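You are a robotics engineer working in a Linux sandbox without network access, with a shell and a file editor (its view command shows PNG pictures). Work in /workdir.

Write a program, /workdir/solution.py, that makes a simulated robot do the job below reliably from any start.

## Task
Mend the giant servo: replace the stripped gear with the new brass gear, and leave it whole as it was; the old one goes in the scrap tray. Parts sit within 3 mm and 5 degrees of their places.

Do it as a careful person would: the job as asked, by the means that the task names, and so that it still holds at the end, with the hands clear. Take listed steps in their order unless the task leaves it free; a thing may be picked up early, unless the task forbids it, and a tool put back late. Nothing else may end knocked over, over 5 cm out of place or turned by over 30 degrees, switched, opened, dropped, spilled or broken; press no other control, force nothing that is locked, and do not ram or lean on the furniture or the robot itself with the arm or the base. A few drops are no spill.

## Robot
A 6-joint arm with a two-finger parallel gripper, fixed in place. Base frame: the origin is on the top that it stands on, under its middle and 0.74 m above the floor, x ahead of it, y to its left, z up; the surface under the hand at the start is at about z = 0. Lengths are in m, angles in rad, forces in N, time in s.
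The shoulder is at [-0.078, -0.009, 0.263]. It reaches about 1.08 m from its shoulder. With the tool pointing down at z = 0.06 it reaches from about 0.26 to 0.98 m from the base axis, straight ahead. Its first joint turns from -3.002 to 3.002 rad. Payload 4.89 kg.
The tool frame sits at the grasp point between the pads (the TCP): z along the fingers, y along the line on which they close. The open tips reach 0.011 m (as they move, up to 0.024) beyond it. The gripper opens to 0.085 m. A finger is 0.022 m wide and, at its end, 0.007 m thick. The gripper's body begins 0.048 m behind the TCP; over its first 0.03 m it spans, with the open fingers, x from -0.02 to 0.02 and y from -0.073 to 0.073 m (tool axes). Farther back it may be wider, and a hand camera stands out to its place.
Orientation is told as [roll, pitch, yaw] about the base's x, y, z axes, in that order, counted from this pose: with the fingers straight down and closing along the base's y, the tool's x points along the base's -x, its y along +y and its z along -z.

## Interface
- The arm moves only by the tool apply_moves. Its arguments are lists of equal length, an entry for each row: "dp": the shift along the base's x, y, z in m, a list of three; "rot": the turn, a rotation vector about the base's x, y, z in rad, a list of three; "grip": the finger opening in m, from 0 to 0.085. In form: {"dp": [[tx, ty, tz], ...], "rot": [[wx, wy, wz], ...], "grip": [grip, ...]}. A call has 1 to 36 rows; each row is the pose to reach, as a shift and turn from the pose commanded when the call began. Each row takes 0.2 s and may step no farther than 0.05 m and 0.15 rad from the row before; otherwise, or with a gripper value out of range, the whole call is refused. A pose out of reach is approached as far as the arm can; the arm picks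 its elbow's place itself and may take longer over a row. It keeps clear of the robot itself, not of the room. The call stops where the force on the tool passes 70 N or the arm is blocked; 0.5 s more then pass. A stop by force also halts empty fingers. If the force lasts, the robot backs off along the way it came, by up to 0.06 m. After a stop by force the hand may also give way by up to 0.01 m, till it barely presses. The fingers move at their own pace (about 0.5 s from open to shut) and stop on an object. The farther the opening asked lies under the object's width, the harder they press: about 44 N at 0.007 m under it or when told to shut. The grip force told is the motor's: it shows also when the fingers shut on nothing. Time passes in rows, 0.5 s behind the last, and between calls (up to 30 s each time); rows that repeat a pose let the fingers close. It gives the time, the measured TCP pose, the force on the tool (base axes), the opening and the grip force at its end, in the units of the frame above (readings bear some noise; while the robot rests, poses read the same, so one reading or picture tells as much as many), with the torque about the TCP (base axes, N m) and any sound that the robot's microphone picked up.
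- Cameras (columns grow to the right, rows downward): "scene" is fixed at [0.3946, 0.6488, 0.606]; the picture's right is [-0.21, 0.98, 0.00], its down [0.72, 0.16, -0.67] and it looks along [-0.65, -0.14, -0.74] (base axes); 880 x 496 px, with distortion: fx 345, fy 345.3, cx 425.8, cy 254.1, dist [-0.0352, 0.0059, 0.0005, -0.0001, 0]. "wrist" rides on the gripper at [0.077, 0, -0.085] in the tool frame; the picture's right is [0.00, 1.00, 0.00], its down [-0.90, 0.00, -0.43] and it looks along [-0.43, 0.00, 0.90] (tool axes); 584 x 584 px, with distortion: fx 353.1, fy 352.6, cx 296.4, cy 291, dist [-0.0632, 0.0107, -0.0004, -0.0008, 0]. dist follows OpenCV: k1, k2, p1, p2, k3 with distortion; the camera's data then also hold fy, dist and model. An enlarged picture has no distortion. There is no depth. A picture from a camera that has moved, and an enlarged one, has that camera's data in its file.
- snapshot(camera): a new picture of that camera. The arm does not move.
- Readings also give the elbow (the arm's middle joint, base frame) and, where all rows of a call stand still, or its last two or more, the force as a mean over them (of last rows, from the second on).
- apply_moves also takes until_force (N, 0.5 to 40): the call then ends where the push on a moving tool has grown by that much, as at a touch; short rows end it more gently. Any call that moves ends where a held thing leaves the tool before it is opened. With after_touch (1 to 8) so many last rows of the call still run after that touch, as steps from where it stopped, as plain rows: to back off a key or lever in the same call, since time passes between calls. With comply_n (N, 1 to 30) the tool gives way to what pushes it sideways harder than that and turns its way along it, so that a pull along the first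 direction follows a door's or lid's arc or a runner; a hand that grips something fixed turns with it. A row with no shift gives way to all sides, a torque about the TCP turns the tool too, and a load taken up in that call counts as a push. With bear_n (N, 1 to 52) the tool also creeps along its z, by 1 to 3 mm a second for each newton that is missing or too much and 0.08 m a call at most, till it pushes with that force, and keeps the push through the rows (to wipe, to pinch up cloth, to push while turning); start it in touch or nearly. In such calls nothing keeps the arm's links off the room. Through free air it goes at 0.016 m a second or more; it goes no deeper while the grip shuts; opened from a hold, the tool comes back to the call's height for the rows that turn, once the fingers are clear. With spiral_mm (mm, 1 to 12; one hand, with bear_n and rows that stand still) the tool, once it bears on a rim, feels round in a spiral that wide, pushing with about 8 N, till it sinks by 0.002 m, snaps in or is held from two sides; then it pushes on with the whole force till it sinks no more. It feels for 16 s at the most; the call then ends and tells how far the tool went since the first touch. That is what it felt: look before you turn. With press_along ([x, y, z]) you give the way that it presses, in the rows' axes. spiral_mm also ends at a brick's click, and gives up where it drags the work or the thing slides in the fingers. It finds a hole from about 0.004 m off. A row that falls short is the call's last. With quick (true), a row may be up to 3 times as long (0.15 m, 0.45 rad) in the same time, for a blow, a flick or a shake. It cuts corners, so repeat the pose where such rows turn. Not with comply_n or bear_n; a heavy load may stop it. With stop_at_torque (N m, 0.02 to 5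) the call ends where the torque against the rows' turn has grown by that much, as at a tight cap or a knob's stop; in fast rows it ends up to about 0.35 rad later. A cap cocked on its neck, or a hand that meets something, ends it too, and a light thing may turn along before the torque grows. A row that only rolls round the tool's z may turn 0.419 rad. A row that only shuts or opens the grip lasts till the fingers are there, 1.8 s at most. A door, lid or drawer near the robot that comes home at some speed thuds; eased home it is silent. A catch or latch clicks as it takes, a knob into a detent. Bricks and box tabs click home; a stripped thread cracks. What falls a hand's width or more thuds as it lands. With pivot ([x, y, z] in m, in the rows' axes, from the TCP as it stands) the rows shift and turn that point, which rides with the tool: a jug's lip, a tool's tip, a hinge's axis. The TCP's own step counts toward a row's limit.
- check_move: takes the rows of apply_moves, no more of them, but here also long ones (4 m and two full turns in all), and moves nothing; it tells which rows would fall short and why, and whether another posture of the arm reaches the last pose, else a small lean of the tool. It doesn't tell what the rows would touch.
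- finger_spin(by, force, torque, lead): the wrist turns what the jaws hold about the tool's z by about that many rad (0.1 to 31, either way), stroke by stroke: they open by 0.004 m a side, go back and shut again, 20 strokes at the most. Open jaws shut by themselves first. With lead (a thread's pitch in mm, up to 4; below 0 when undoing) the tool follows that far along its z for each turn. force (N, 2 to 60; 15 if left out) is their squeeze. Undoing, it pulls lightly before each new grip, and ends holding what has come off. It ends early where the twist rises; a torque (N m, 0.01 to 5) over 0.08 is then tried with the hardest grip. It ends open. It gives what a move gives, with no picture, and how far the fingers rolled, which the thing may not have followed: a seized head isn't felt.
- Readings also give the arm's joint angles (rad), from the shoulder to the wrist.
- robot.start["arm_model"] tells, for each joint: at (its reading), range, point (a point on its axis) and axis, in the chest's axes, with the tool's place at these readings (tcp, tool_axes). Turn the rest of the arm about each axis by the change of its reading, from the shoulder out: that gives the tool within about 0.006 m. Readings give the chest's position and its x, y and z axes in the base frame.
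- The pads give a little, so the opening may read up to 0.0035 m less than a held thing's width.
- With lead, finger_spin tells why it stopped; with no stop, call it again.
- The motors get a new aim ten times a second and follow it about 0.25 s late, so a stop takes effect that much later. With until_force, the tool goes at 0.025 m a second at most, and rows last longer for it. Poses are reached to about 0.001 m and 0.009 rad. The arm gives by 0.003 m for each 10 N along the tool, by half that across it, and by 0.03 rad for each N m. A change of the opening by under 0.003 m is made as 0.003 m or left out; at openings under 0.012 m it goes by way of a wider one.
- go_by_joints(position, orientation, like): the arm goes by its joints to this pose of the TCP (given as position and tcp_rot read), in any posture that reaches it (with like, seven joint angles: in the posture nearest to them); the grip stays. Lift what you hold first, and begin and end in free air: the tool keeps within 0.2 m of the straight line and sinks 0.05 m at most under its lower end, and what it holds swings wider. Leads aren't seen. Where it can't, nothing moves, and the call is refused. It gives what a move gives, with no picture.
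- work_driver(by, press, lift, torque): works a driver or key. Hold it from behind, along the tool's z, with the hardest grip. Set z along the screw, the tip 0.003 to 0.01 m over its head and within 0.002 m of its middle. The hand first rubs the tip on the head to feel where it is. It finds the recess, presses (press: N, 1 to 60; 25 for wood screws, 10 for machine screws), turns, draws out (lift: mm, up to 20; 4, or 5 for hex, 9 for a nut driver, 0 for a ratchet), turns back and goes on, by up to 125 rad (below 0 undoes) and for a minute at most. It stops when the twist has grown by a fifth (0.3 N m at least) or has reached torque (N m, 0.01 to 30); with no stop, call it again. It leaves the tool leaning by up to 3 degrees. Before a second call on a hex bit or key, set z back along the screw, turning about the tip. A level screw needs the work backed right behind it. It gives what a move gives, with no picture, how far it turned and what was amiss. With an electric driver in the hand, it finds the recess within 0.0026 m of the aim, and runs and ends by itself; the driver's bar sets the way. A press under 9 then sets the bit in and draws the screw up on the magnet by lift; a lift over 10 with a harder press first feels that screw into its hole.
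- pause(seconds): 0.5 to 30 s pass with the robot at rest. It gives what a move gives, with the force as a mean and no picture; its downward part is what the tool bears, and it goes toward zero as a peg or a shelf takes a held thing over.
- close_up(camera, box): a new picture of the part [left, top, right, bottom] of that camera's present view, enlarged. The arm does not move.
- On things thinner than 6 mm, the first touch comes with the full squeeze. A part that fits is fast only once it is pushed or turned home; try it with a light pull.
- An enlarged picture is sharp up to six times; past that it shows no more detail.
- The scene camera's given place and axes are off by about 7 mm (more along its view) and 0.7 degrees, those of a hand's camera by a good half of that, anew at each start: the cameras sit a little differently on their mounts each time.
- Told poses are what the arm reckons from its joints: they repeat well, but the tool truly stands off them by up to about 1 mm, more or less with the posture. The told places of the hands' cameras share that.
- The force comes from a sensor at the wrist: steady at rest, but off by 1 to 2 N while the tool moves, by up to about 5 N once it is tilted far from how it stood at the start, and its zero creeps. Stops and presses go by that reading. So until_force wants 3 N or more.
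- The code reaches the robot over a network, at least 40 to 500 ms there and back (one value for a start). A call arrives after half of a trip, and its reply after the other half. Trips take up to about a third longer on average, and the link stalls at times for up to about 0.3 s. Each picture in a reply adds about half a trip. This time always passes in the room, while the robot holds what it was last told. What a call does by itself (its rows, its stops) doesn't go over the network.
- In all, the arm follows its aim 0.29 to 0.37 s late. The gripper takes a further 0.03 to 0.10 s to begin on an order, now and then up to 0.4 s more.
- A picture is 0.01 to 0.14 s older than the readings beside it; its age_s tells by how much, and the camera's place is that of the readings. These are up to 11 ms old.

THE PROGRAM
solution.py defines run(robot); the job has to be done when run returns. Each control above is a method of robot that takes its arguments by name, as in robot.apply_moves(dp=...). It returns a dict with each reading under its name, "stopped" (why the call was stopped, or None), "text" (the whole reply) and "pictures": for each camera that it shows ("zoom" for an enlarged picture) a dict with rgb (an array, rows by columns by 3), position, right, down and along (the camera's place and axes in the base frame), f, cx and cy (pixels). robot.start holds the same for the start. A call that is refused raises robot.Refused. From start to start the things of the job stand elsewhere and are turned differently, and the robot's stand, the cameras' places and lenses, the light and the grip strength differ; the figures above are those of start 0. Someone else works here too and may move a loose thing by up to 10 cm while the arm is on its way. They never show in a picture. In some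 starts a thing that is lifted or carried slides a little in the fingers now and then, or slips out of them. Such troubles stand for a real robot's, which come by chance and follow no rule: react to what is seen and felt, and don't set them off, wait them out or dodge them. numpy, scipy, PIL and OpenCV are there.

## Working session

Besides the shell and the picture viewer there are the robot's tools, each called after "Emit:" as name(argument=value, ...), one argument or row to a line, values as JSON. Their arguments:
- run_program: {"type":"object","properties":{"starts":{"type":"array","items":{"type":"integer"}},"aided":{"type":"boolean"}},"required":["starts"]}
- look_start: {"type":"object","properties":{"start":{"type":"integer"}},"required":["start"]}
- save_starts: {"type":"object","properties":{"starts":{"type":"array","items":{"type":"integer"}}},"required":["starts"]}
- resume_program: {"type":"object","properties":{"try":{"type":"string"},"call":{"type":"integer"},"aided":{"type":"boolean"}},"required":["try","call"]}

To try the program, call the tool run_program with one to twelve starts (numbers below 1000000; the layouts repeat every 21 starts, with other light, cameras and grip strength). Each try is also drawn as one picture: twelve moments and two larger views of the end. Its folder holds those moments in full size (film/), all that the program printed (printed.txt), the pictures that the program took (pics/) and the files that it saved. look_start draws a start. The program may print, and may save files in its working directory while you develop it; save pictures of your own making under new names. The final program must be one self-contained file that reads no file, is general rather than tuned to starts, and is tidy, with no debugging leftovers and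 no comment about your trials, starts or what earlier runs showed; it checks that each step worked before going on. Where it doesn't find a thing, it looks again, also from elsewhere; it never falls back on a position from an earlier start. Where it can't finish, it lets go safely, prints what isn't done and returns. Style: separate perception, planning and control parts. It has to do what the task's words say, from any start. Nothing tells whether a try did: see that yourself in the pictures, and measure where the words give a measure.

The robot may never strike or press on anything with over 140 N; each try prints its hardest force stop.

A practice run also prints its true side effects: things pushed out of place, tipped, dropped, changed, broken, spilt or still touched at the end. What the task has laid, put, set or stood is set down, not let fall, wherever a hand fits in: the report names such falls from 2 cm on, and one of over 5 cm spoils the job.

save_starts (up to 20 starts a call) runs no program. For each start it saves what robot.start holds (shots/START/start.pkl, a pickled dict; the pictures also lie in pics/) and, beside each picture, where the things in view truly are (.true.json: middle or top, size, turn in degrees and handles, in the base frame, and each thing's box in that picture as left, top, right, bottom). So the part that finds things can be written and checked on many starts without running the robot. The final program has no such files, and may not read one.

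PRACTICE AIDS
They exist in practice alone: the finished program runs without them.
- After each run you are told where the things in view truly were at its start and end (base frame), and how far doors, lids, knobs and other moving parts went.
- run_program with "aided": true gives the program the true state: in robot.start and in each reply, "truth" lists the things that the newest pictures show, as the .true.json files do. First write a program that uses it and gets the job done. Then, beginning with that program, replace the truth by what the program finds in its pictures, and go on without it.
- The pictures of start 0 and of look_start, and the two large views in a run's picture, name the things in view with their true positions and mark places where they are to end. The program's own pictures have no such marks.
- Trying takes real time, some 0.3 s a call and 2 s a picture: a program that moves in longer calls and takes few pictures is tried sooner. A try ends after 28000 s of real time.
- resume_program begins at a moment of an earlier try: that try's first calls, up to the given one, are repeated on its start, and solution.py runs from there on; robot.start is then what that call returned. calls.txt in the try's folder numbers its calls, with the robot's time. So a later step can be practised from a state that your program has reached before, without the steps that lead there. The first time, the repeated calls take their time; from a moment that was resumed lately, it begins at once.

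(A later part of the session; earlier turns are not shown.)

View /workdir/pics/m0.png

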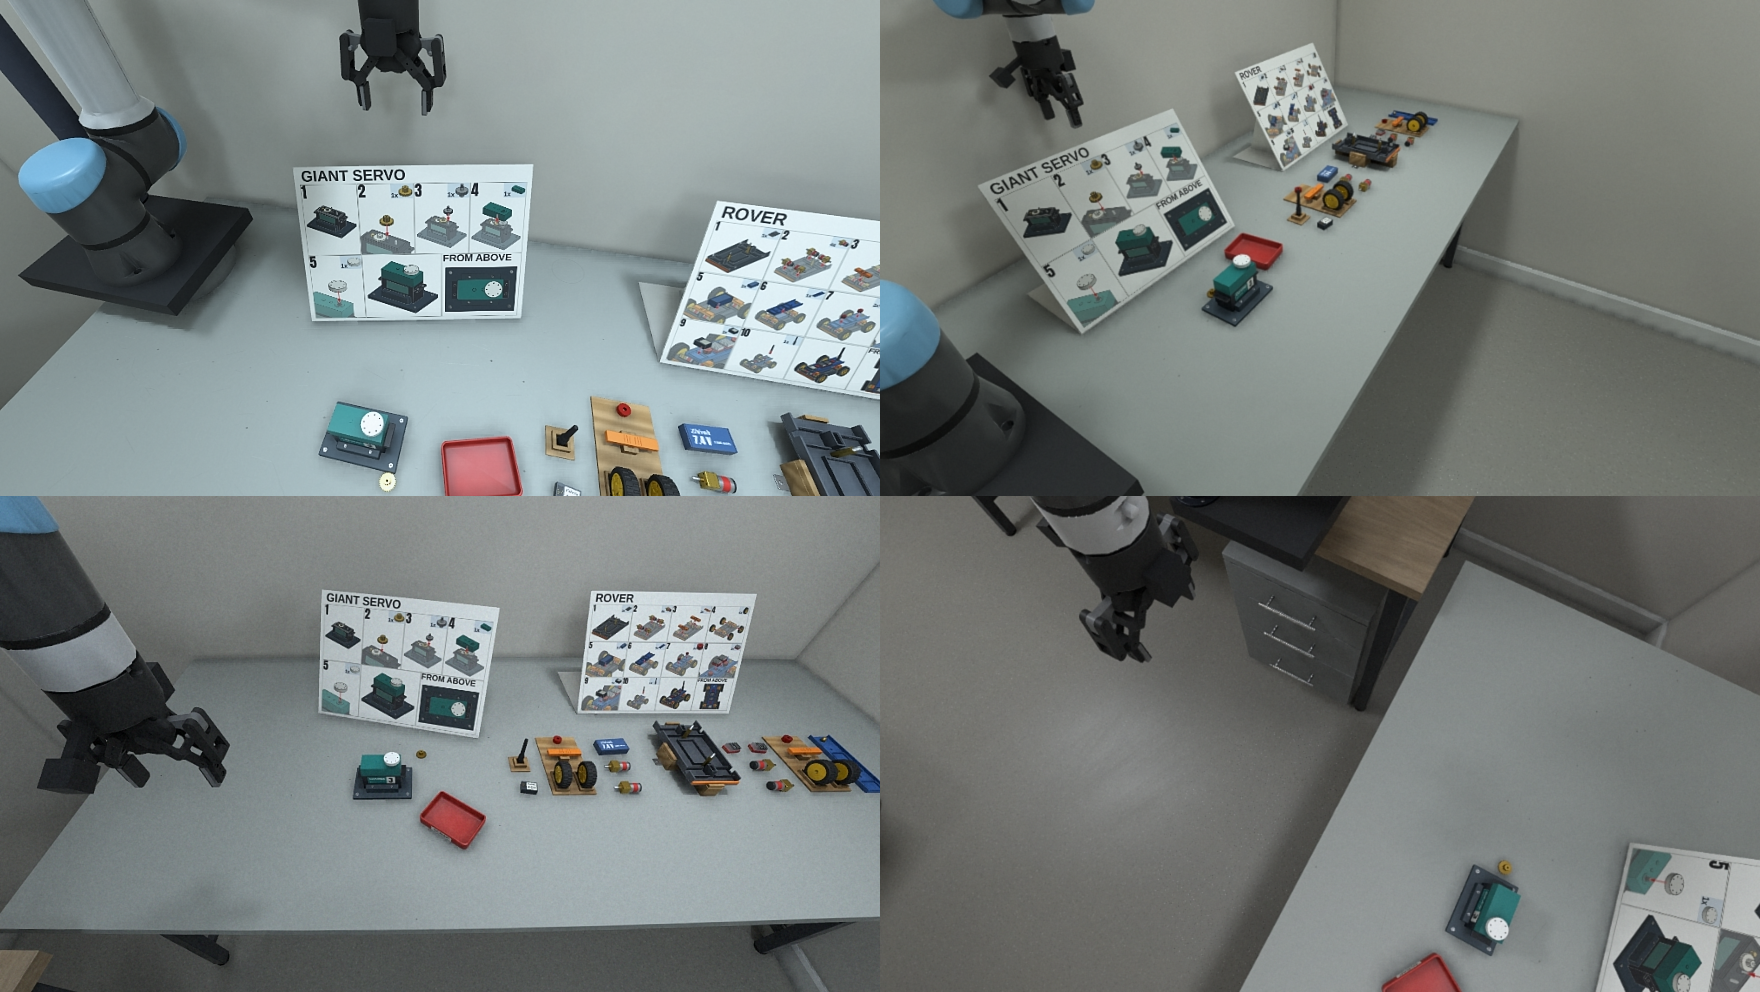

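View /workdir/pics/m4.png

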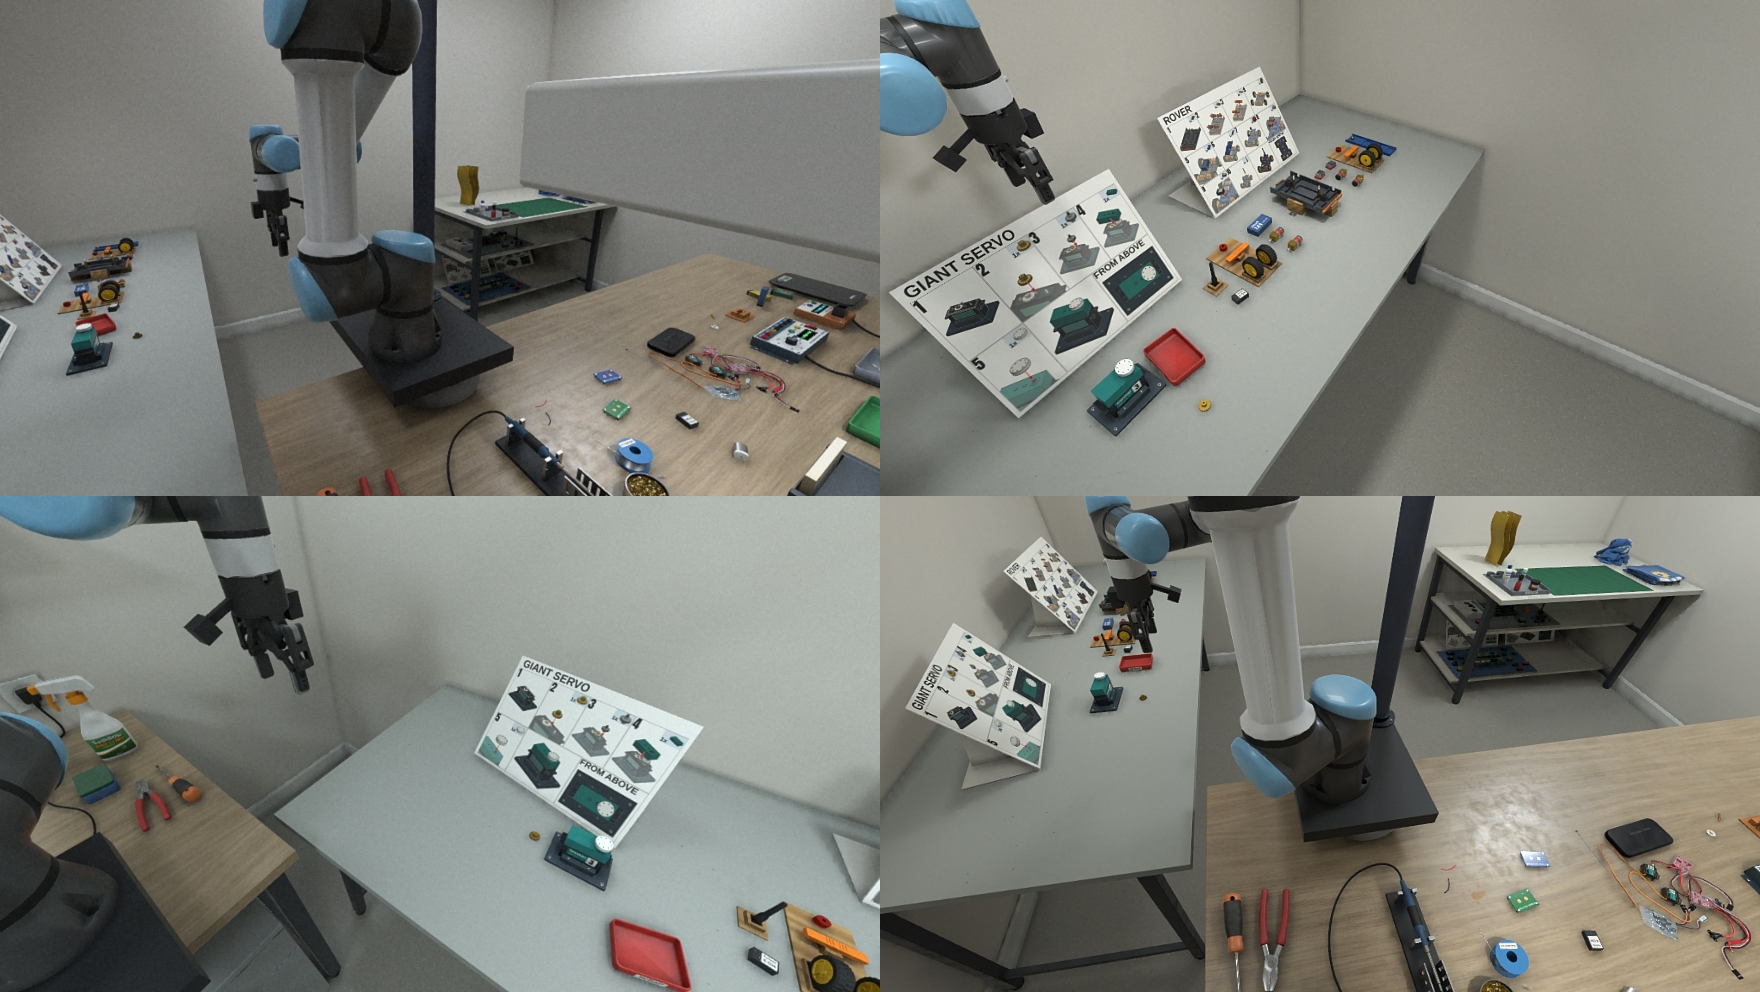

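View /workdir/pics/m8.png

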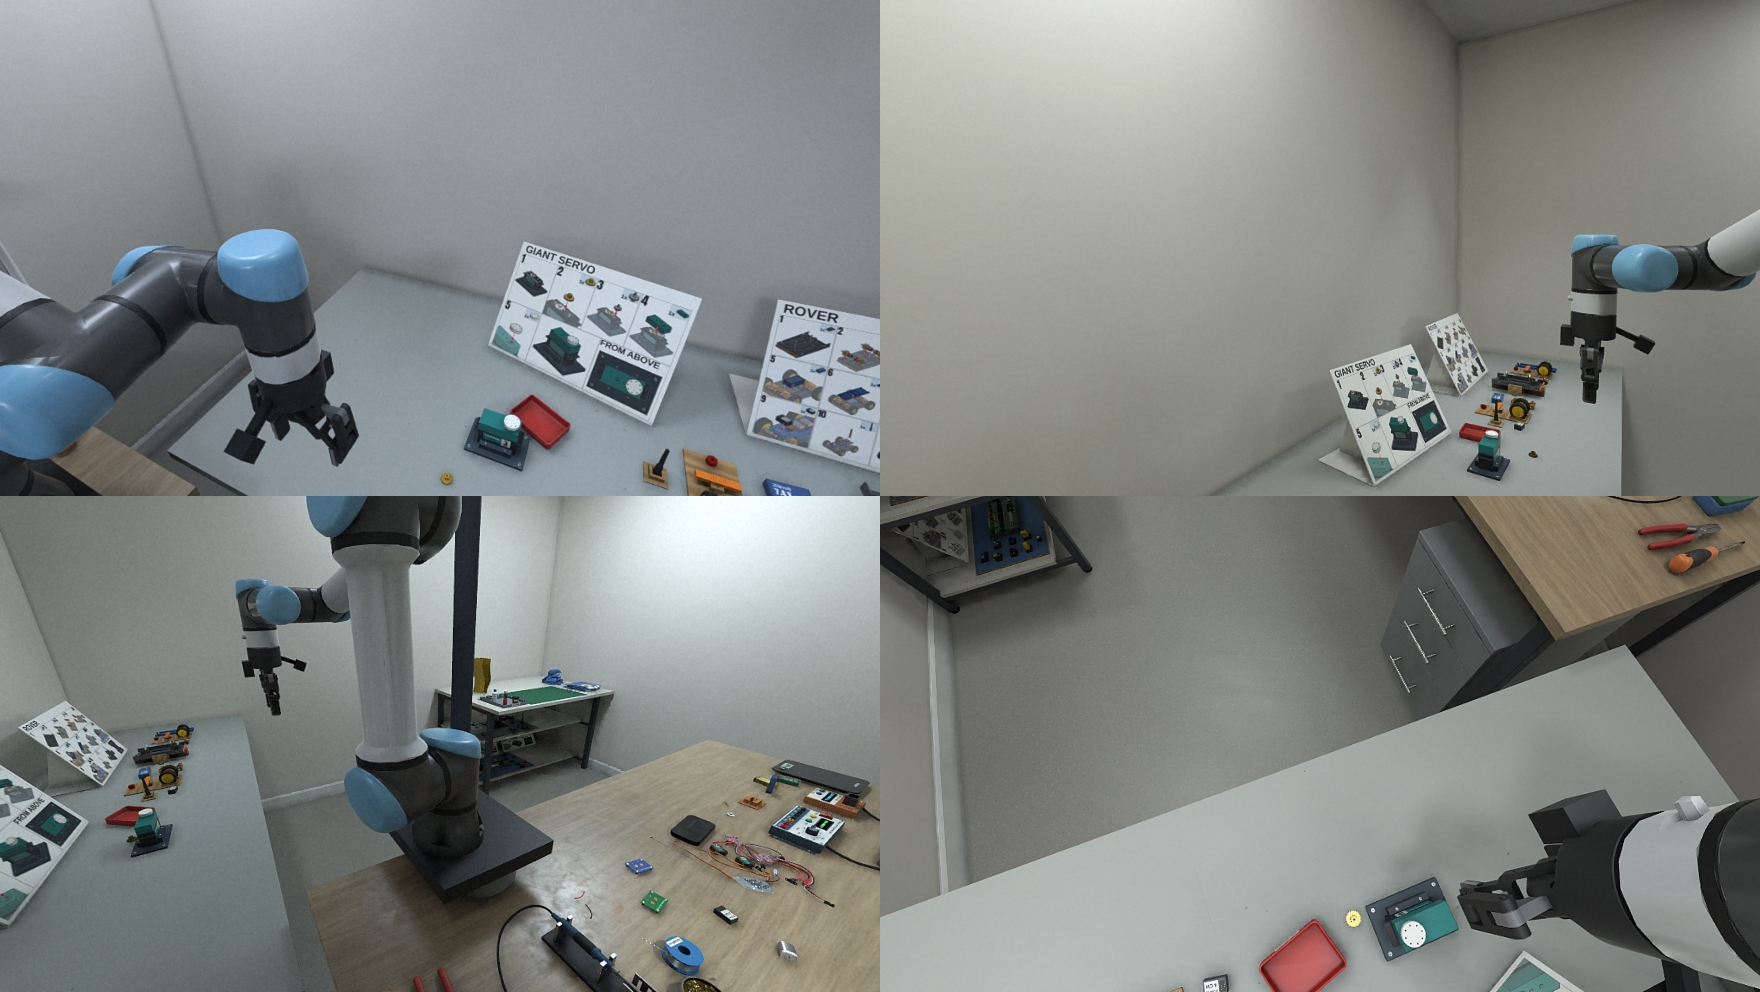

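View /workdir/pics/m12.png

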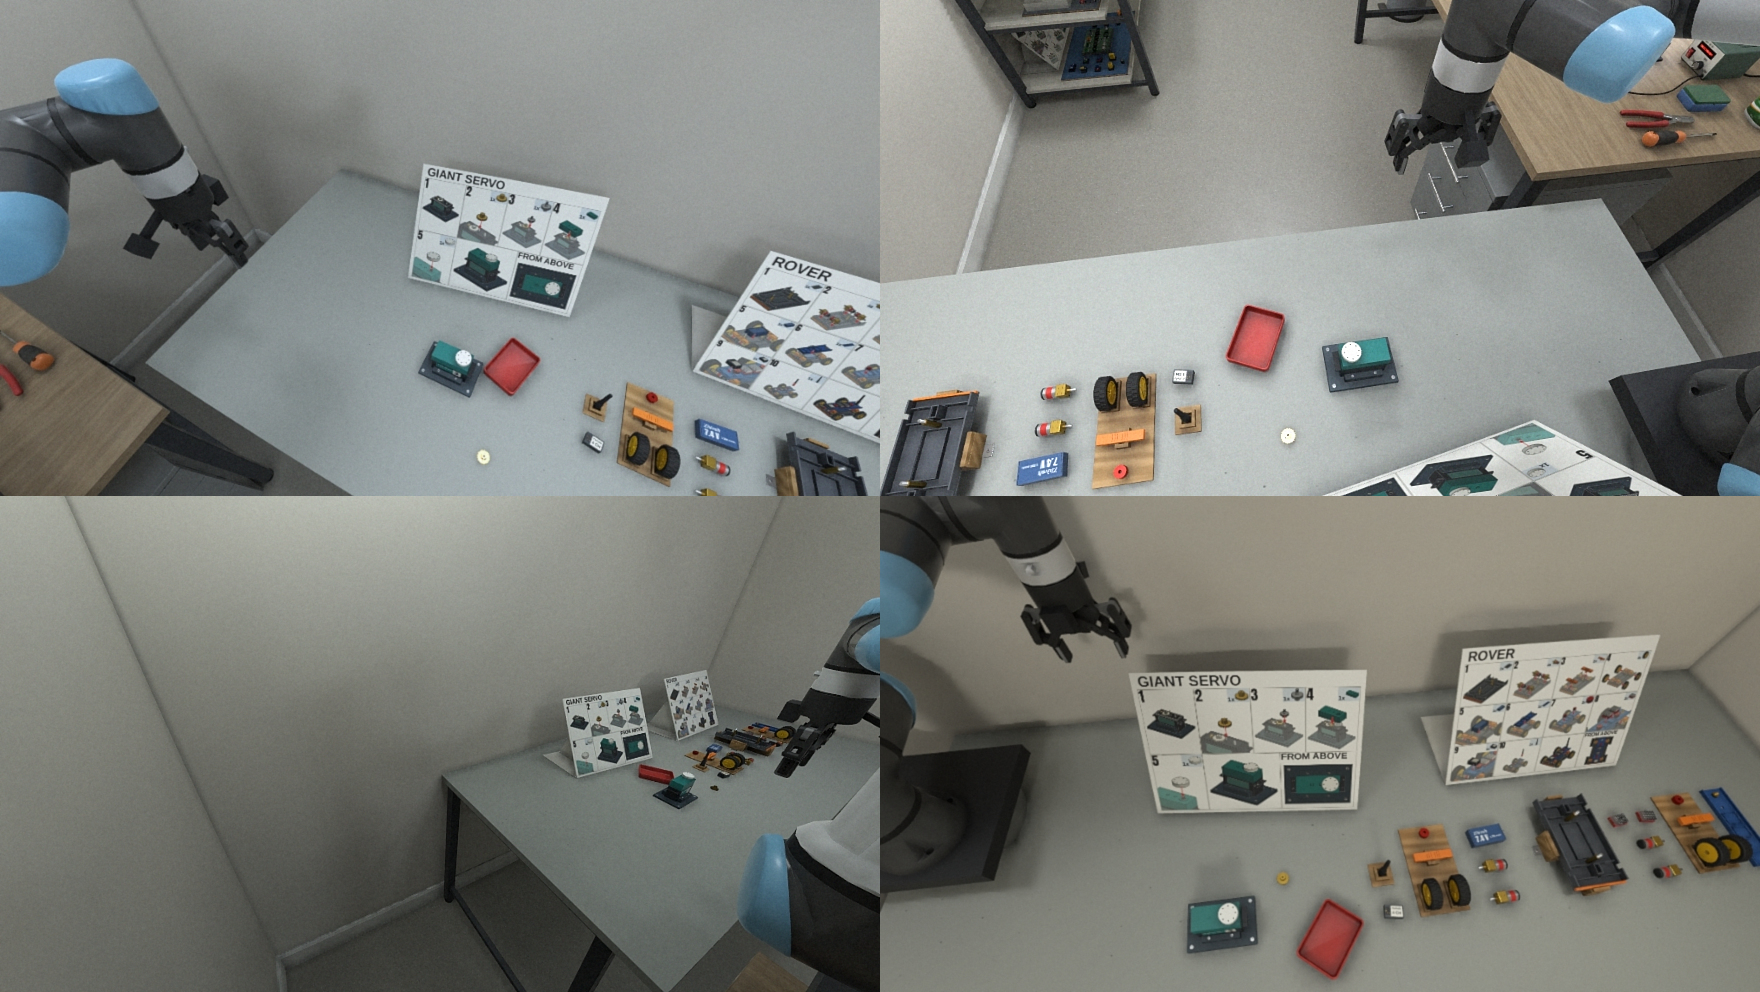

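View /workdir/pics/m16.png

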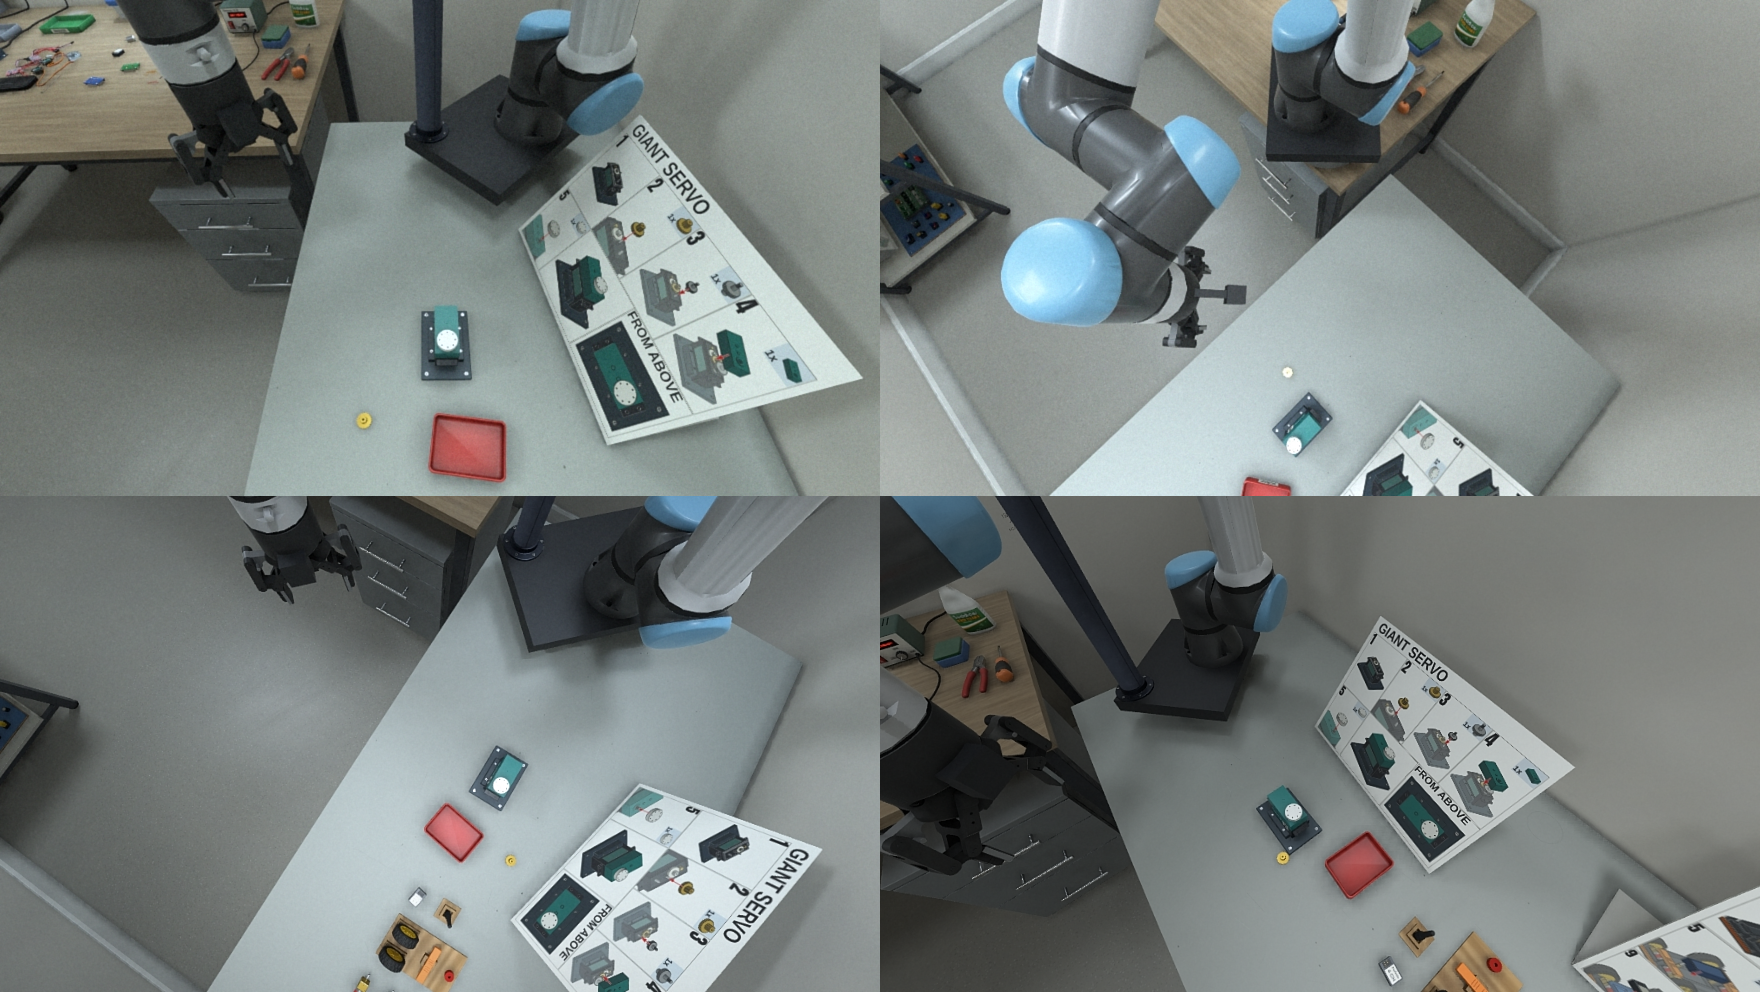

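```bash
cd /workdir; cat > solution.py <<'EOF'
import numpy as np, cv2
def run(robot):
    for i,b in enumerate([[290,160,420,260],[410,160,540,260],[300,245,430,325],[420,245,540,325],[310,390,420,496]]):
        r=robot.close_up(camera="scene",box=b)
        print(r['text']); print({k:(v if k!='rgb' else v.shape) for k,v in r['pictures']['zoom'].items()})
    print(robot.start.get('truth'))
    print([a for a in dir(robot) if not a.startswith('_')])
EOF
```

```text
(no output)
```

Emit:
run_program(
  starts=[0],
  aided=true,
)

```text
start 0: the program ran to its end; ended at 1 s after 5 calls; force stops 0; side effects: none; picture: runs/002_start0/film.png
truly, at the start (base frame, m): new brass gear middle [0.311, 0.573, 0.006], turned -136.0 degrees; gear cover middle [0.257, 0.52, 0.063], turned 90.0 degrees; horn disc middle [0.257, 0.543, 0.081], turned 90.0 degrees; scrap tray top [0.269, 0.705, 0.004], turned 106.0 degrees; servo leaflet middle [-0.062, 0.534, 0.133], turned 102.0 degrees
truly, at the end (base frame, m): new brass gear middle [0.311, 0.573, 0.006], turned -136.0 degrees; gear cover middle [0.257, 0.52, 0.063], turned 90.0 degrees; horn disc middle [0.257, 0.543, 0.081], turned 90.0 degrees; scrap tray top [0.269, 0.705, 0.004], turned 106.0 degrees; servo leaflet middle [-0.062, 0.534, 0.133], turned 102.0 degrees
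4.94 times; it has an f, cx and cy of its own
{'position': array([0.3946, 0.6488, 0.606 ]), 'right': array([-0.2147,  0.9767,  0.    ]), 'down': array([ 0.7246,  0.1593, -0.6705]), 'along': array([-0.6549, -0.144 , -0.7419]), 'f': 1703.1, 'cx': 792.1, 'cy': 468.0, 'age_s': 0.097, 'rgb': (497, 880, 3)}
4.94 times; it has an f, cx and cy of its own
{'position': array([0.3946, 0.6488, 0.606 ]), 'right': array([-0.2147,  0.9767,  0.    ]), 'down': array([ 0.7246,  0.1593, -0.6705]), 'along': array([-0.6549, -0.144 , -0.7419]), 'f': 1706.0, 'cx': 194.6, 'cy': 468.0, 'age_s': 0.089, 'rgb': (497, 880, 3)}
6.19 times; it has an f, cx and cy of its own
{'position': array([0.3946, 0.6488, 0.606 ]), 'right': array([-0.2147,  0.9767,  0.    ]), 'down': array([ 0.7246,  0.1593, -0.6705]), 'along': array([-0.6549, -0.144 , -0.7419]), 'f': 2134.0, 'cx': 818.2, 'cy': 56.6, 'age_s': 0.114, 'rgb': (497, 880, 3)}
6.19 times; it has an f, cx and cy of its own
{'position': array([0.3946, 0.6488, 0.606 ]), 'right': array([-0.2147,  0.9767,  0.    ]), 'down': array([ 0.7246,  0.1593, -0.6705]), 'along': array([-0.6549, -0.144 , -0.7419]), 'f': 2136.3, 'cx': 102.2, 'cy': 56.7, 'age_s': 0.093, 'rgb': (497, 880, 3)}
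4.53 times; it has an f, cx and cy of its own
{'position': array([0.3946, 0.6488, 0.606 ]), 'right': array([-0.2147,  0.9767,  0.    ]), 'down': array([ 0.7246,  0.1593, -0.6705]), 'along': array([-0.6549, -0.144 , -0.7419]), 'f': 1562.3, 'cx': 720.4, 'cy': -617.7, 'age_s': 0.088, 'rgb': (497, 880, 3)}
[{'name': 'new brass gear', 'centre': [0.311, 0.573, 0.006], 'size': [0.023, 0.023, 0.012], 'yaw': -136.0, 'tilt': 0, 'foot_top_z': [0.0, 0.013]}, {'name': 'gear cover', 'centre': [0.257, 0.52, 0.063], 'size': [0.08, 0.038, 0.022], 'yaw': 90.0, 'tilt': 0, 'foot_top_z': [0.052, 0.074]}, {'name': 'horn disc', 'centre': [0.257, 0.543, 0.081], 'size': [0.032, 0.032, 0.011], 'yaw': 90.0, 'tilt': 0, 'foot_top_z': [0.075, 0.086]}, {'name': 'scrap tray', 'top': [0.269, 0.705, 0.004], 'size': [0.1, 0.07], 'yaw': 106.0}, {'name': 'servo leaflet', 'centre': [-0.062, 0.534, 0.133], 'size': [0.42, 0.193, 0.265], 'yaw': 102.0, 'tilt': 0, 'foot_top_z': [0.0, 0.265]}]
['Refused', 'start']
```

```bash
cd /workdir; ls -R runs/002_start0; cat runs/002_start0/calls.txt; python3 -c "
import cv2,numpy as np,glob
f=sorted(glob.glob('runs/002_start0/pics/*zoom*.png'))
im=[cv2.imread(x) for x in f]
cv2.imwrite('pics/a.png',np.vstack([np.hstack(im[:2]),np.hstack(im[2:4])]))
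"
```

```text
runs/002_start0:
calls.txt
film
film.png
pics
printed.txt
solution.py

runs/002_start0/film:
00_0s.png
01_0s.png
02_0s.png
03_0s.png
04_0s.png
05_0s.png
06_1s.png
07_1s.png
08_1s.png
09_1s.png
10_1s.png
11_1s.png

runs/002_start0/pics:
000_scene.json
000_scene.png
000_wrist.json
000_wrist.png
001_zoom.json
001_zoom.png
002_zoom.json
002_zoom.png
003_zoom.json
003_zoom.png
004_zoom.json
004_zoom.png
005_zoom.json
005_zoom.png
1 0.1 s close_up
2 0.4 s close_up
3 0.6 s close_up
4 0.9 s close_up
5 1.2 s close_up
```

View /workdir/pics/a.png

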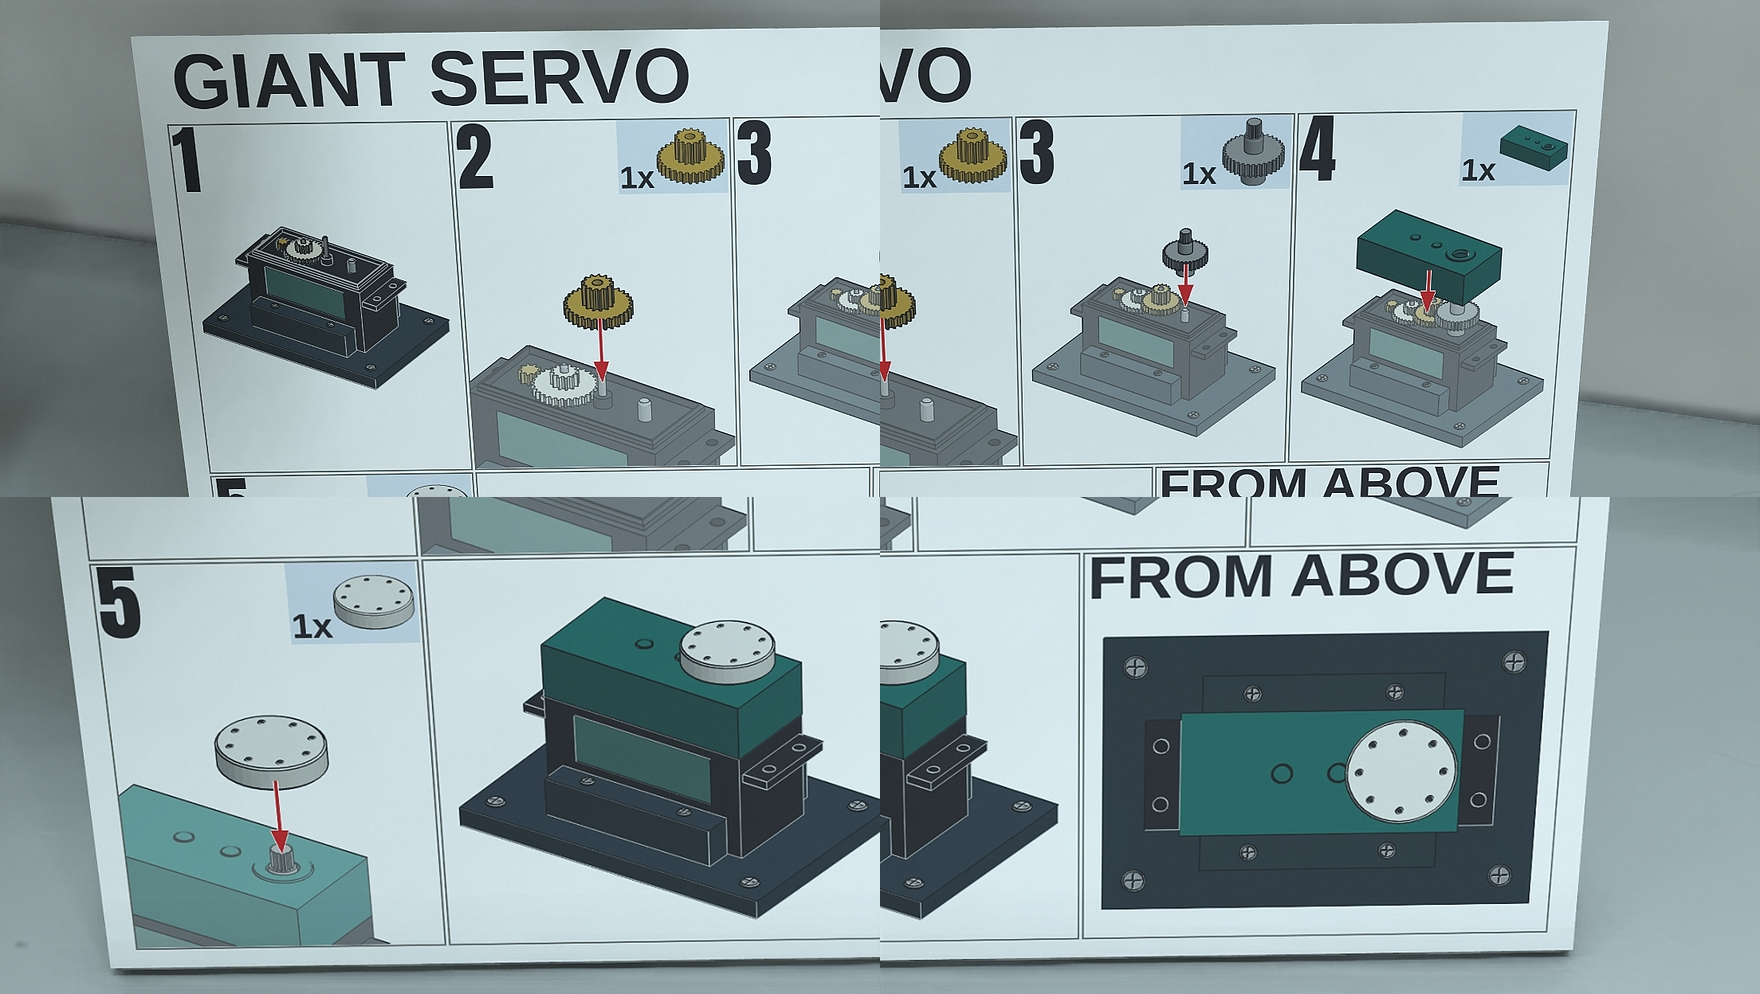

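```bash
mkdir -p /workdir/dev; cd /workdir; cat > dev/lib0.py <<'EOF'
import numpy as np, cv2, pickle
from scipy.spatial.transform import Rotation as Rot
R0=np.diag([-1.,1,-1])
def Rt(rpy): return Rot.from_euler('xyz',rpy).as_matrix()@R0
class Arm:
    def __init__(s,robot):
        s.r=robot; s.last=robot.start; s.grip=float(robot.start['finger_gap']); s.sync(); s.n=0
    def sync(s):
        s.p=np.array(s.last['position'],float); s.R=Rt(s.last['tcp_rot'])
    def log(s,tag=''):
        l=s.last
        print(tag,'t',l['time_s'],'p',l['position'],'cmd',np.round(s.p,4),'rot',l['tcp_rot'],'F',l['force'],'T',l['torque'],'gap',l['finger_gap'],l['grip_force'],'stop',l['stopped'],list(l.get('pictures',{})), {k:v for k,v in l.items() if 'sound' in k})
    def go(s,p=None,yaw=None,R=None,grip=None,step=0.04,rstep=0.14,hold=0,tag='',**kw):
        p=s.p.copy() if p is None else np.array(p,float)
        if yaw is not None: R=Rt([0,0,yaw])
        if R is None: R=s.R
        if grip is not None: s.grip=grip
        w=Rot.from_matrix(R@s.R.T).as_rotvec(); d=p-s.p
        n=int(max(1,np.ceil(np.linalg.norm(d)/step),np.ceil(np.linalg.norm(w)/rstep)))
        fr=[(i+1)/n for i in range(n)]+[1]*hold
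        f0=0
        while fr:
            c,fr=fr[:36],fr[36:]
            s.last=s.r.apply_moves(dp=[(d*(f-f0)).tolist() for f in c],rot=[(w*(f-f0)).tolist() for f in c],grip=[s.grip]*len(c),**kw)
            f0=c[-1]
            if s.last['stopped']: break
        if s.last['stopped'] or 'bear_n' in kw or 'comply_n' in kw: s.sync()
        else: s.p=p; s.R=R
        s.log(tag)
        return s.last
    def zoom(s,pt,half,name=None):
        Rm=Rt(s.last['tcp_rot']); q=Rm.T@(np.array(pt)-np.array(s.last['position']))-np.array([0.077,0,-0.085])
        x=q[1]; y=q@[-0.9026,0,-0.4305]; z=q@[-0.4305,0,0.9026]
        u=296+353*x/z; v=291+353*y/z; h=max(49,353*half/z)
        b=[int(max(0,u-h)),int(max(0,v-h)),int(min(583,u+h)),int(min(583,v+h))]
        r=s.r.close_up(camera='wrist',box=b)
        if name: s.save(name,r)
        return r
    def save(s,name,r):
        pickle.dump(r,open(name+'.pkl','wb'))
        for c,p in r['pictures'].items(): cv2.imwrite(f'{name}_{c}.png',p['rgb'][:,:,::-1])
def truth(r): return {t['name']:t for t in r.get('truth',[])}
EOF
cat > dev/e1.py <<'EOF'
def run(robot):
    a=Arm(robot); T=truth(robot.start)
    c=np.array(T['gear cover']['centre']); yaw=np.radians(T['gear cover']['yaw']); z0=T['gear cover']['foot_top_z'][0]-0.052
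    ex=np.array([np.cos(yaw),np.sin(yaw),0]); ey=np.array([-ex[1],ex[0],0]); ez=np.array([0,0,1.])
    S=lambda x,y,z: np.array([c[0],c[1],z0])+x*ex+y*ey+z*ez
    a.go([a.p[0],a.p[1],z0+0.38])
    r=a.go(S(0,0,0.38),yaw=yaw); print(r['text'])
    a.go(S(0.023,0,0.15),hold=2)
    a.save('v1',robot.snapshot(camera='wrist'))
    a.zoom(S(0,0,0.07),0.07,'v2')
    a.go(S(0.023,0,0.15),grip=0.05)
    a.go(S(0.023,0,0.078+0.023),hold=1,until_force=5)
    a.go(grip=0.02)
    a.zoom(S(0.023,0,0.08),0.03,'v3')
    for i in range(6):
        a.go(a.p+[0,0,0.002],tag='pull')
    a.go(a.p+[0,0,0.03])
    a.zoom(S(0.023,0,0.08),0.03,'v4')
    a.go(S(-0.12,-0.05,0.15))
    r=a.go(S(-0.12,-0.05,0.035))
    r=a.go(S(-0.12,-0.05,0.02),until_force=3,step=0.002); print(r['text'])
    a.go(grip=0.055)
    a.go(S(-0.12,-0.05,0.15))
    a.go(S(0,0,0.15),grip=0.06)
    a.zoom(S(0,0,0.07),0.05,'v5')
    a.go(S(0,0,0.058+0.023),until_force=5)
    a.go(grip=0.02)
    for i in range(6):
        a.go(a.p+[0,0,0.002],tag='pull')
    a.go(S(0,0,0.15))
    a.zoom(S(0,0,0.12),0.05,'v6')
    a.go(S(-0.0,-0.12,0.15))
    r=a.go(S(0,-0.12,0.04))
    r=a.go(S(0,-0.12,0.02),until_force=3,step=0.002); print(r['text'])
    a.go(grip=0.06)
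    a.go(S(0,-0.12,0.15))
    a.go(S(0,0,0.12),grip=0.085)
    r=a.zoom(S(0,0,0.06),0.045,'v7'); print(r['truth'])
    a.go(S(0,0,0.11),yaw=yaw-np.pi/2)
    r=a.zoom(S(0,0,0.06),0.045,'v8'); print(r['truth'])
    r=robot.snapshot(camera='wrist'); print(r['truth'])
EOF
cat dev/lib0.py dev/e1.py > solution.py
```

```text
(no output)
```

Emit:
run_program(
  starts=[0],
  aided=true,
)

```text
start 0: the program ran to its end; ended at 58 s after 44 calls; force stops 0; side effects: none; picture: runs/003_start0/film.png
truly, at the start (base frame, m): new brass gear middle [0.311, 0.573, 0.006], turned -136.0 degrees; gear cover middle [0.257, 0.52, 0.063], turned 90.0 degrees; horn disc middle [0.257, 0.543, 0.081], turned 90.0 degrees; scrap tray top [0.269, 0.705, 0.004], turned 106.0 degrees; servo leaflet middle [-0.062, 0.534, 0.133], turned 102.0 degrees
truly, at the end (base frame, m): new brass gear middle [0.311, 0.573, 0.006], turned -136.0 degrees; output gear middle [0.257, 0.543, 0.067], turned 90.0 degrees; gear cover middle [0.377, 0.52, 0.011], turned 90.0 degrees; horn disc middle [0.307, 0.399, 0.006], turned 90.0 degrees; stripped gear middle [0.257, 0.525, 0.063], turned 90.0 degrees; scrap tray top [0.269, 0.705, 0.004], turned 106.0 degrees; scrap tray middle [0.269, 0.705, 0.011], turned 106.0 degrees; servo leaflet middle [-0.062, 0.534, 0.133], turned 102.0 degrees; rover aerial middle [0.205, 0.827, 0.044], turned 90.0 degrees; aerial block middle [0.205, 0.827, 0.007], turned 90.0 degrees; rover receiver middle [0.277, 0.833, 0.008], turned 80.0 degrees; rover wheel middle [0.26, 0.905, 0.032], turned -67.0 degrees; motor clamp middle [0.188, 0.931, 0.017], turned 90.0 degrees; wheel rack middle [0.206, 0.931, 0.009], turned 90.0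 degrees; thumb nut middle [0.138, 0.931, 0.012], turned 90.0 degrees; rover wheel middle [0.26, 0.957, 0.032], turned -67.0 degrees
 {'name': 'thumb nut', 'centre': [0.138, 0.931, 0.012], 'size': [0.02, 0.02, 0.013], 'yaw': 90.0, 'tilt': 0, 'foot_top_z': [0.005, 0.018]}, {'name': 'rover wheel', 'centre': [0.26, 0.957, 0.032], 'size': [0.055, 0.055, 0.02], 'yaw': -67.0, 'tilt': 90, 'foot_top_z': [0.005, 0.06]}]
[{'name': 'new brass gear', 'centre': [0.311, 0.573, 0.006], 'size': [0.023, 0.023, 0.012], 'yaw': -136.0, 'tilt': 0, 'foot_top_z': [0.0, 0.013]}, {'name': 'output gear', 'centre': [0.257, 0.543, 0.067], 'size': [0.025, 0.025, 0.03], 'yaw': 90.0, 'tilt': 0, 'foot_top_z': [0.052, 0.082]}, {'name': 'gear cover', 'centre': [0.377, 0.52, 0.011], 'size': [0.08, 0.038, 0.022], 'yaw': 90.0, 'tilt': 0, 'foot_top_z': [0.0, 0.022]}, {'name': 'horn disc', 'centre': [0.307, 0.399, 0.006], 'size': [0.032, 0.032, 0.011], 'yaw': 90.0, 'tilt': 0, 'foot_top_z': [0.0, 0.011]}, {'name': 'stripped gear', 'centre': [0.257, 0.525, 0.063], 'size': [0.023, 0.023, 0.012], 'yaw': 90.0, 'tilt': 0, 'foot_top_z': [0.056, 0.069]}, {'name': 'scrap tray', 'top': [0.269, 0.705, 0.004], 'size': [0.1, 0.07], 'yaw': 106.0}, {'name': 'scrap tray', 'centre': [0.269, 0.705, 0.011], 'size': [0.11, 0.08, 0.022], 'yaw': 106.0, 'tilt': 0, 'foot_top_z': [0.0, 0.022]}, {'name': 'servo leaflet', 'centre': [-0.062, 0.534, 0.133], 'size': [0.42, 0.193, 0.265], 'yaw': 102.0, 'tilt': 0, 'foot_top_z': [0.0, 0.265]}, {'name': 'rover aerial', 'centre': [0.205, 0.827, 0.044], 'size': [0.013, 0.013, 0.08], 'yaw': 90.0, 'tilt': 0, 'foot_top_z': [0.004, 0.084]}, {'name': 'aerial block', 'centre': [0.205, 0.827, 0.007], 'size': [0.044, 0.044, 0.014], 'yaw': 90.0, 'tilt': 0, 'foot_top_z': [0.0, 0.014]}, {'name': 'rover receiver',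 'centre': [0.277, 0.833, 0.008], 'size': [0.034, 0.022, 0.015], 'yaw': 80.0, 'tilt': 0, 'foot_top_z': [0.0, 0.015]}, {'name': 'rover wheel', 'centre': [0.26, 0.905, 0.032], 'size': [0.055, 0.055, 0.02], 'yaw': -67.0, 'tilt': 90, 'foot_top_z': [0.005, 0.06]}, {'name': 'motor clamp', 'centre': [0.188, 0.931, 0.017], 'size': [0.076, 0.016, 0.021], 'yaw': 90.0, 'tilt': 0, 'foot_top_z': [0.006, 0.027]}, {'name': 'wheel rack', 'centre': [0.206, 0.931, 0.009], 'size': [0.096, 0.172, 0.018], 'yaw': 90.0, 'tilt': 0, 'foot_top_z': [0.0, 0.018]}, {'name': 'thumb nut', 'centre': [0.138, 0.931, 0.012], 'size': [0.02, 0.02, 0.013], 'yaw': 90.0, 'tilt': 0, 'foot_top_z': [0.005, 0.018]}, {'name': 'rover wheel', 'centre': [0.26, 0.957, 0.032], 'size': [0.055, 0.055, 0.02], 'yaw': -67.0, 'tilt': 90, 'foot_top_z': [0.005, 0.06]}]
```

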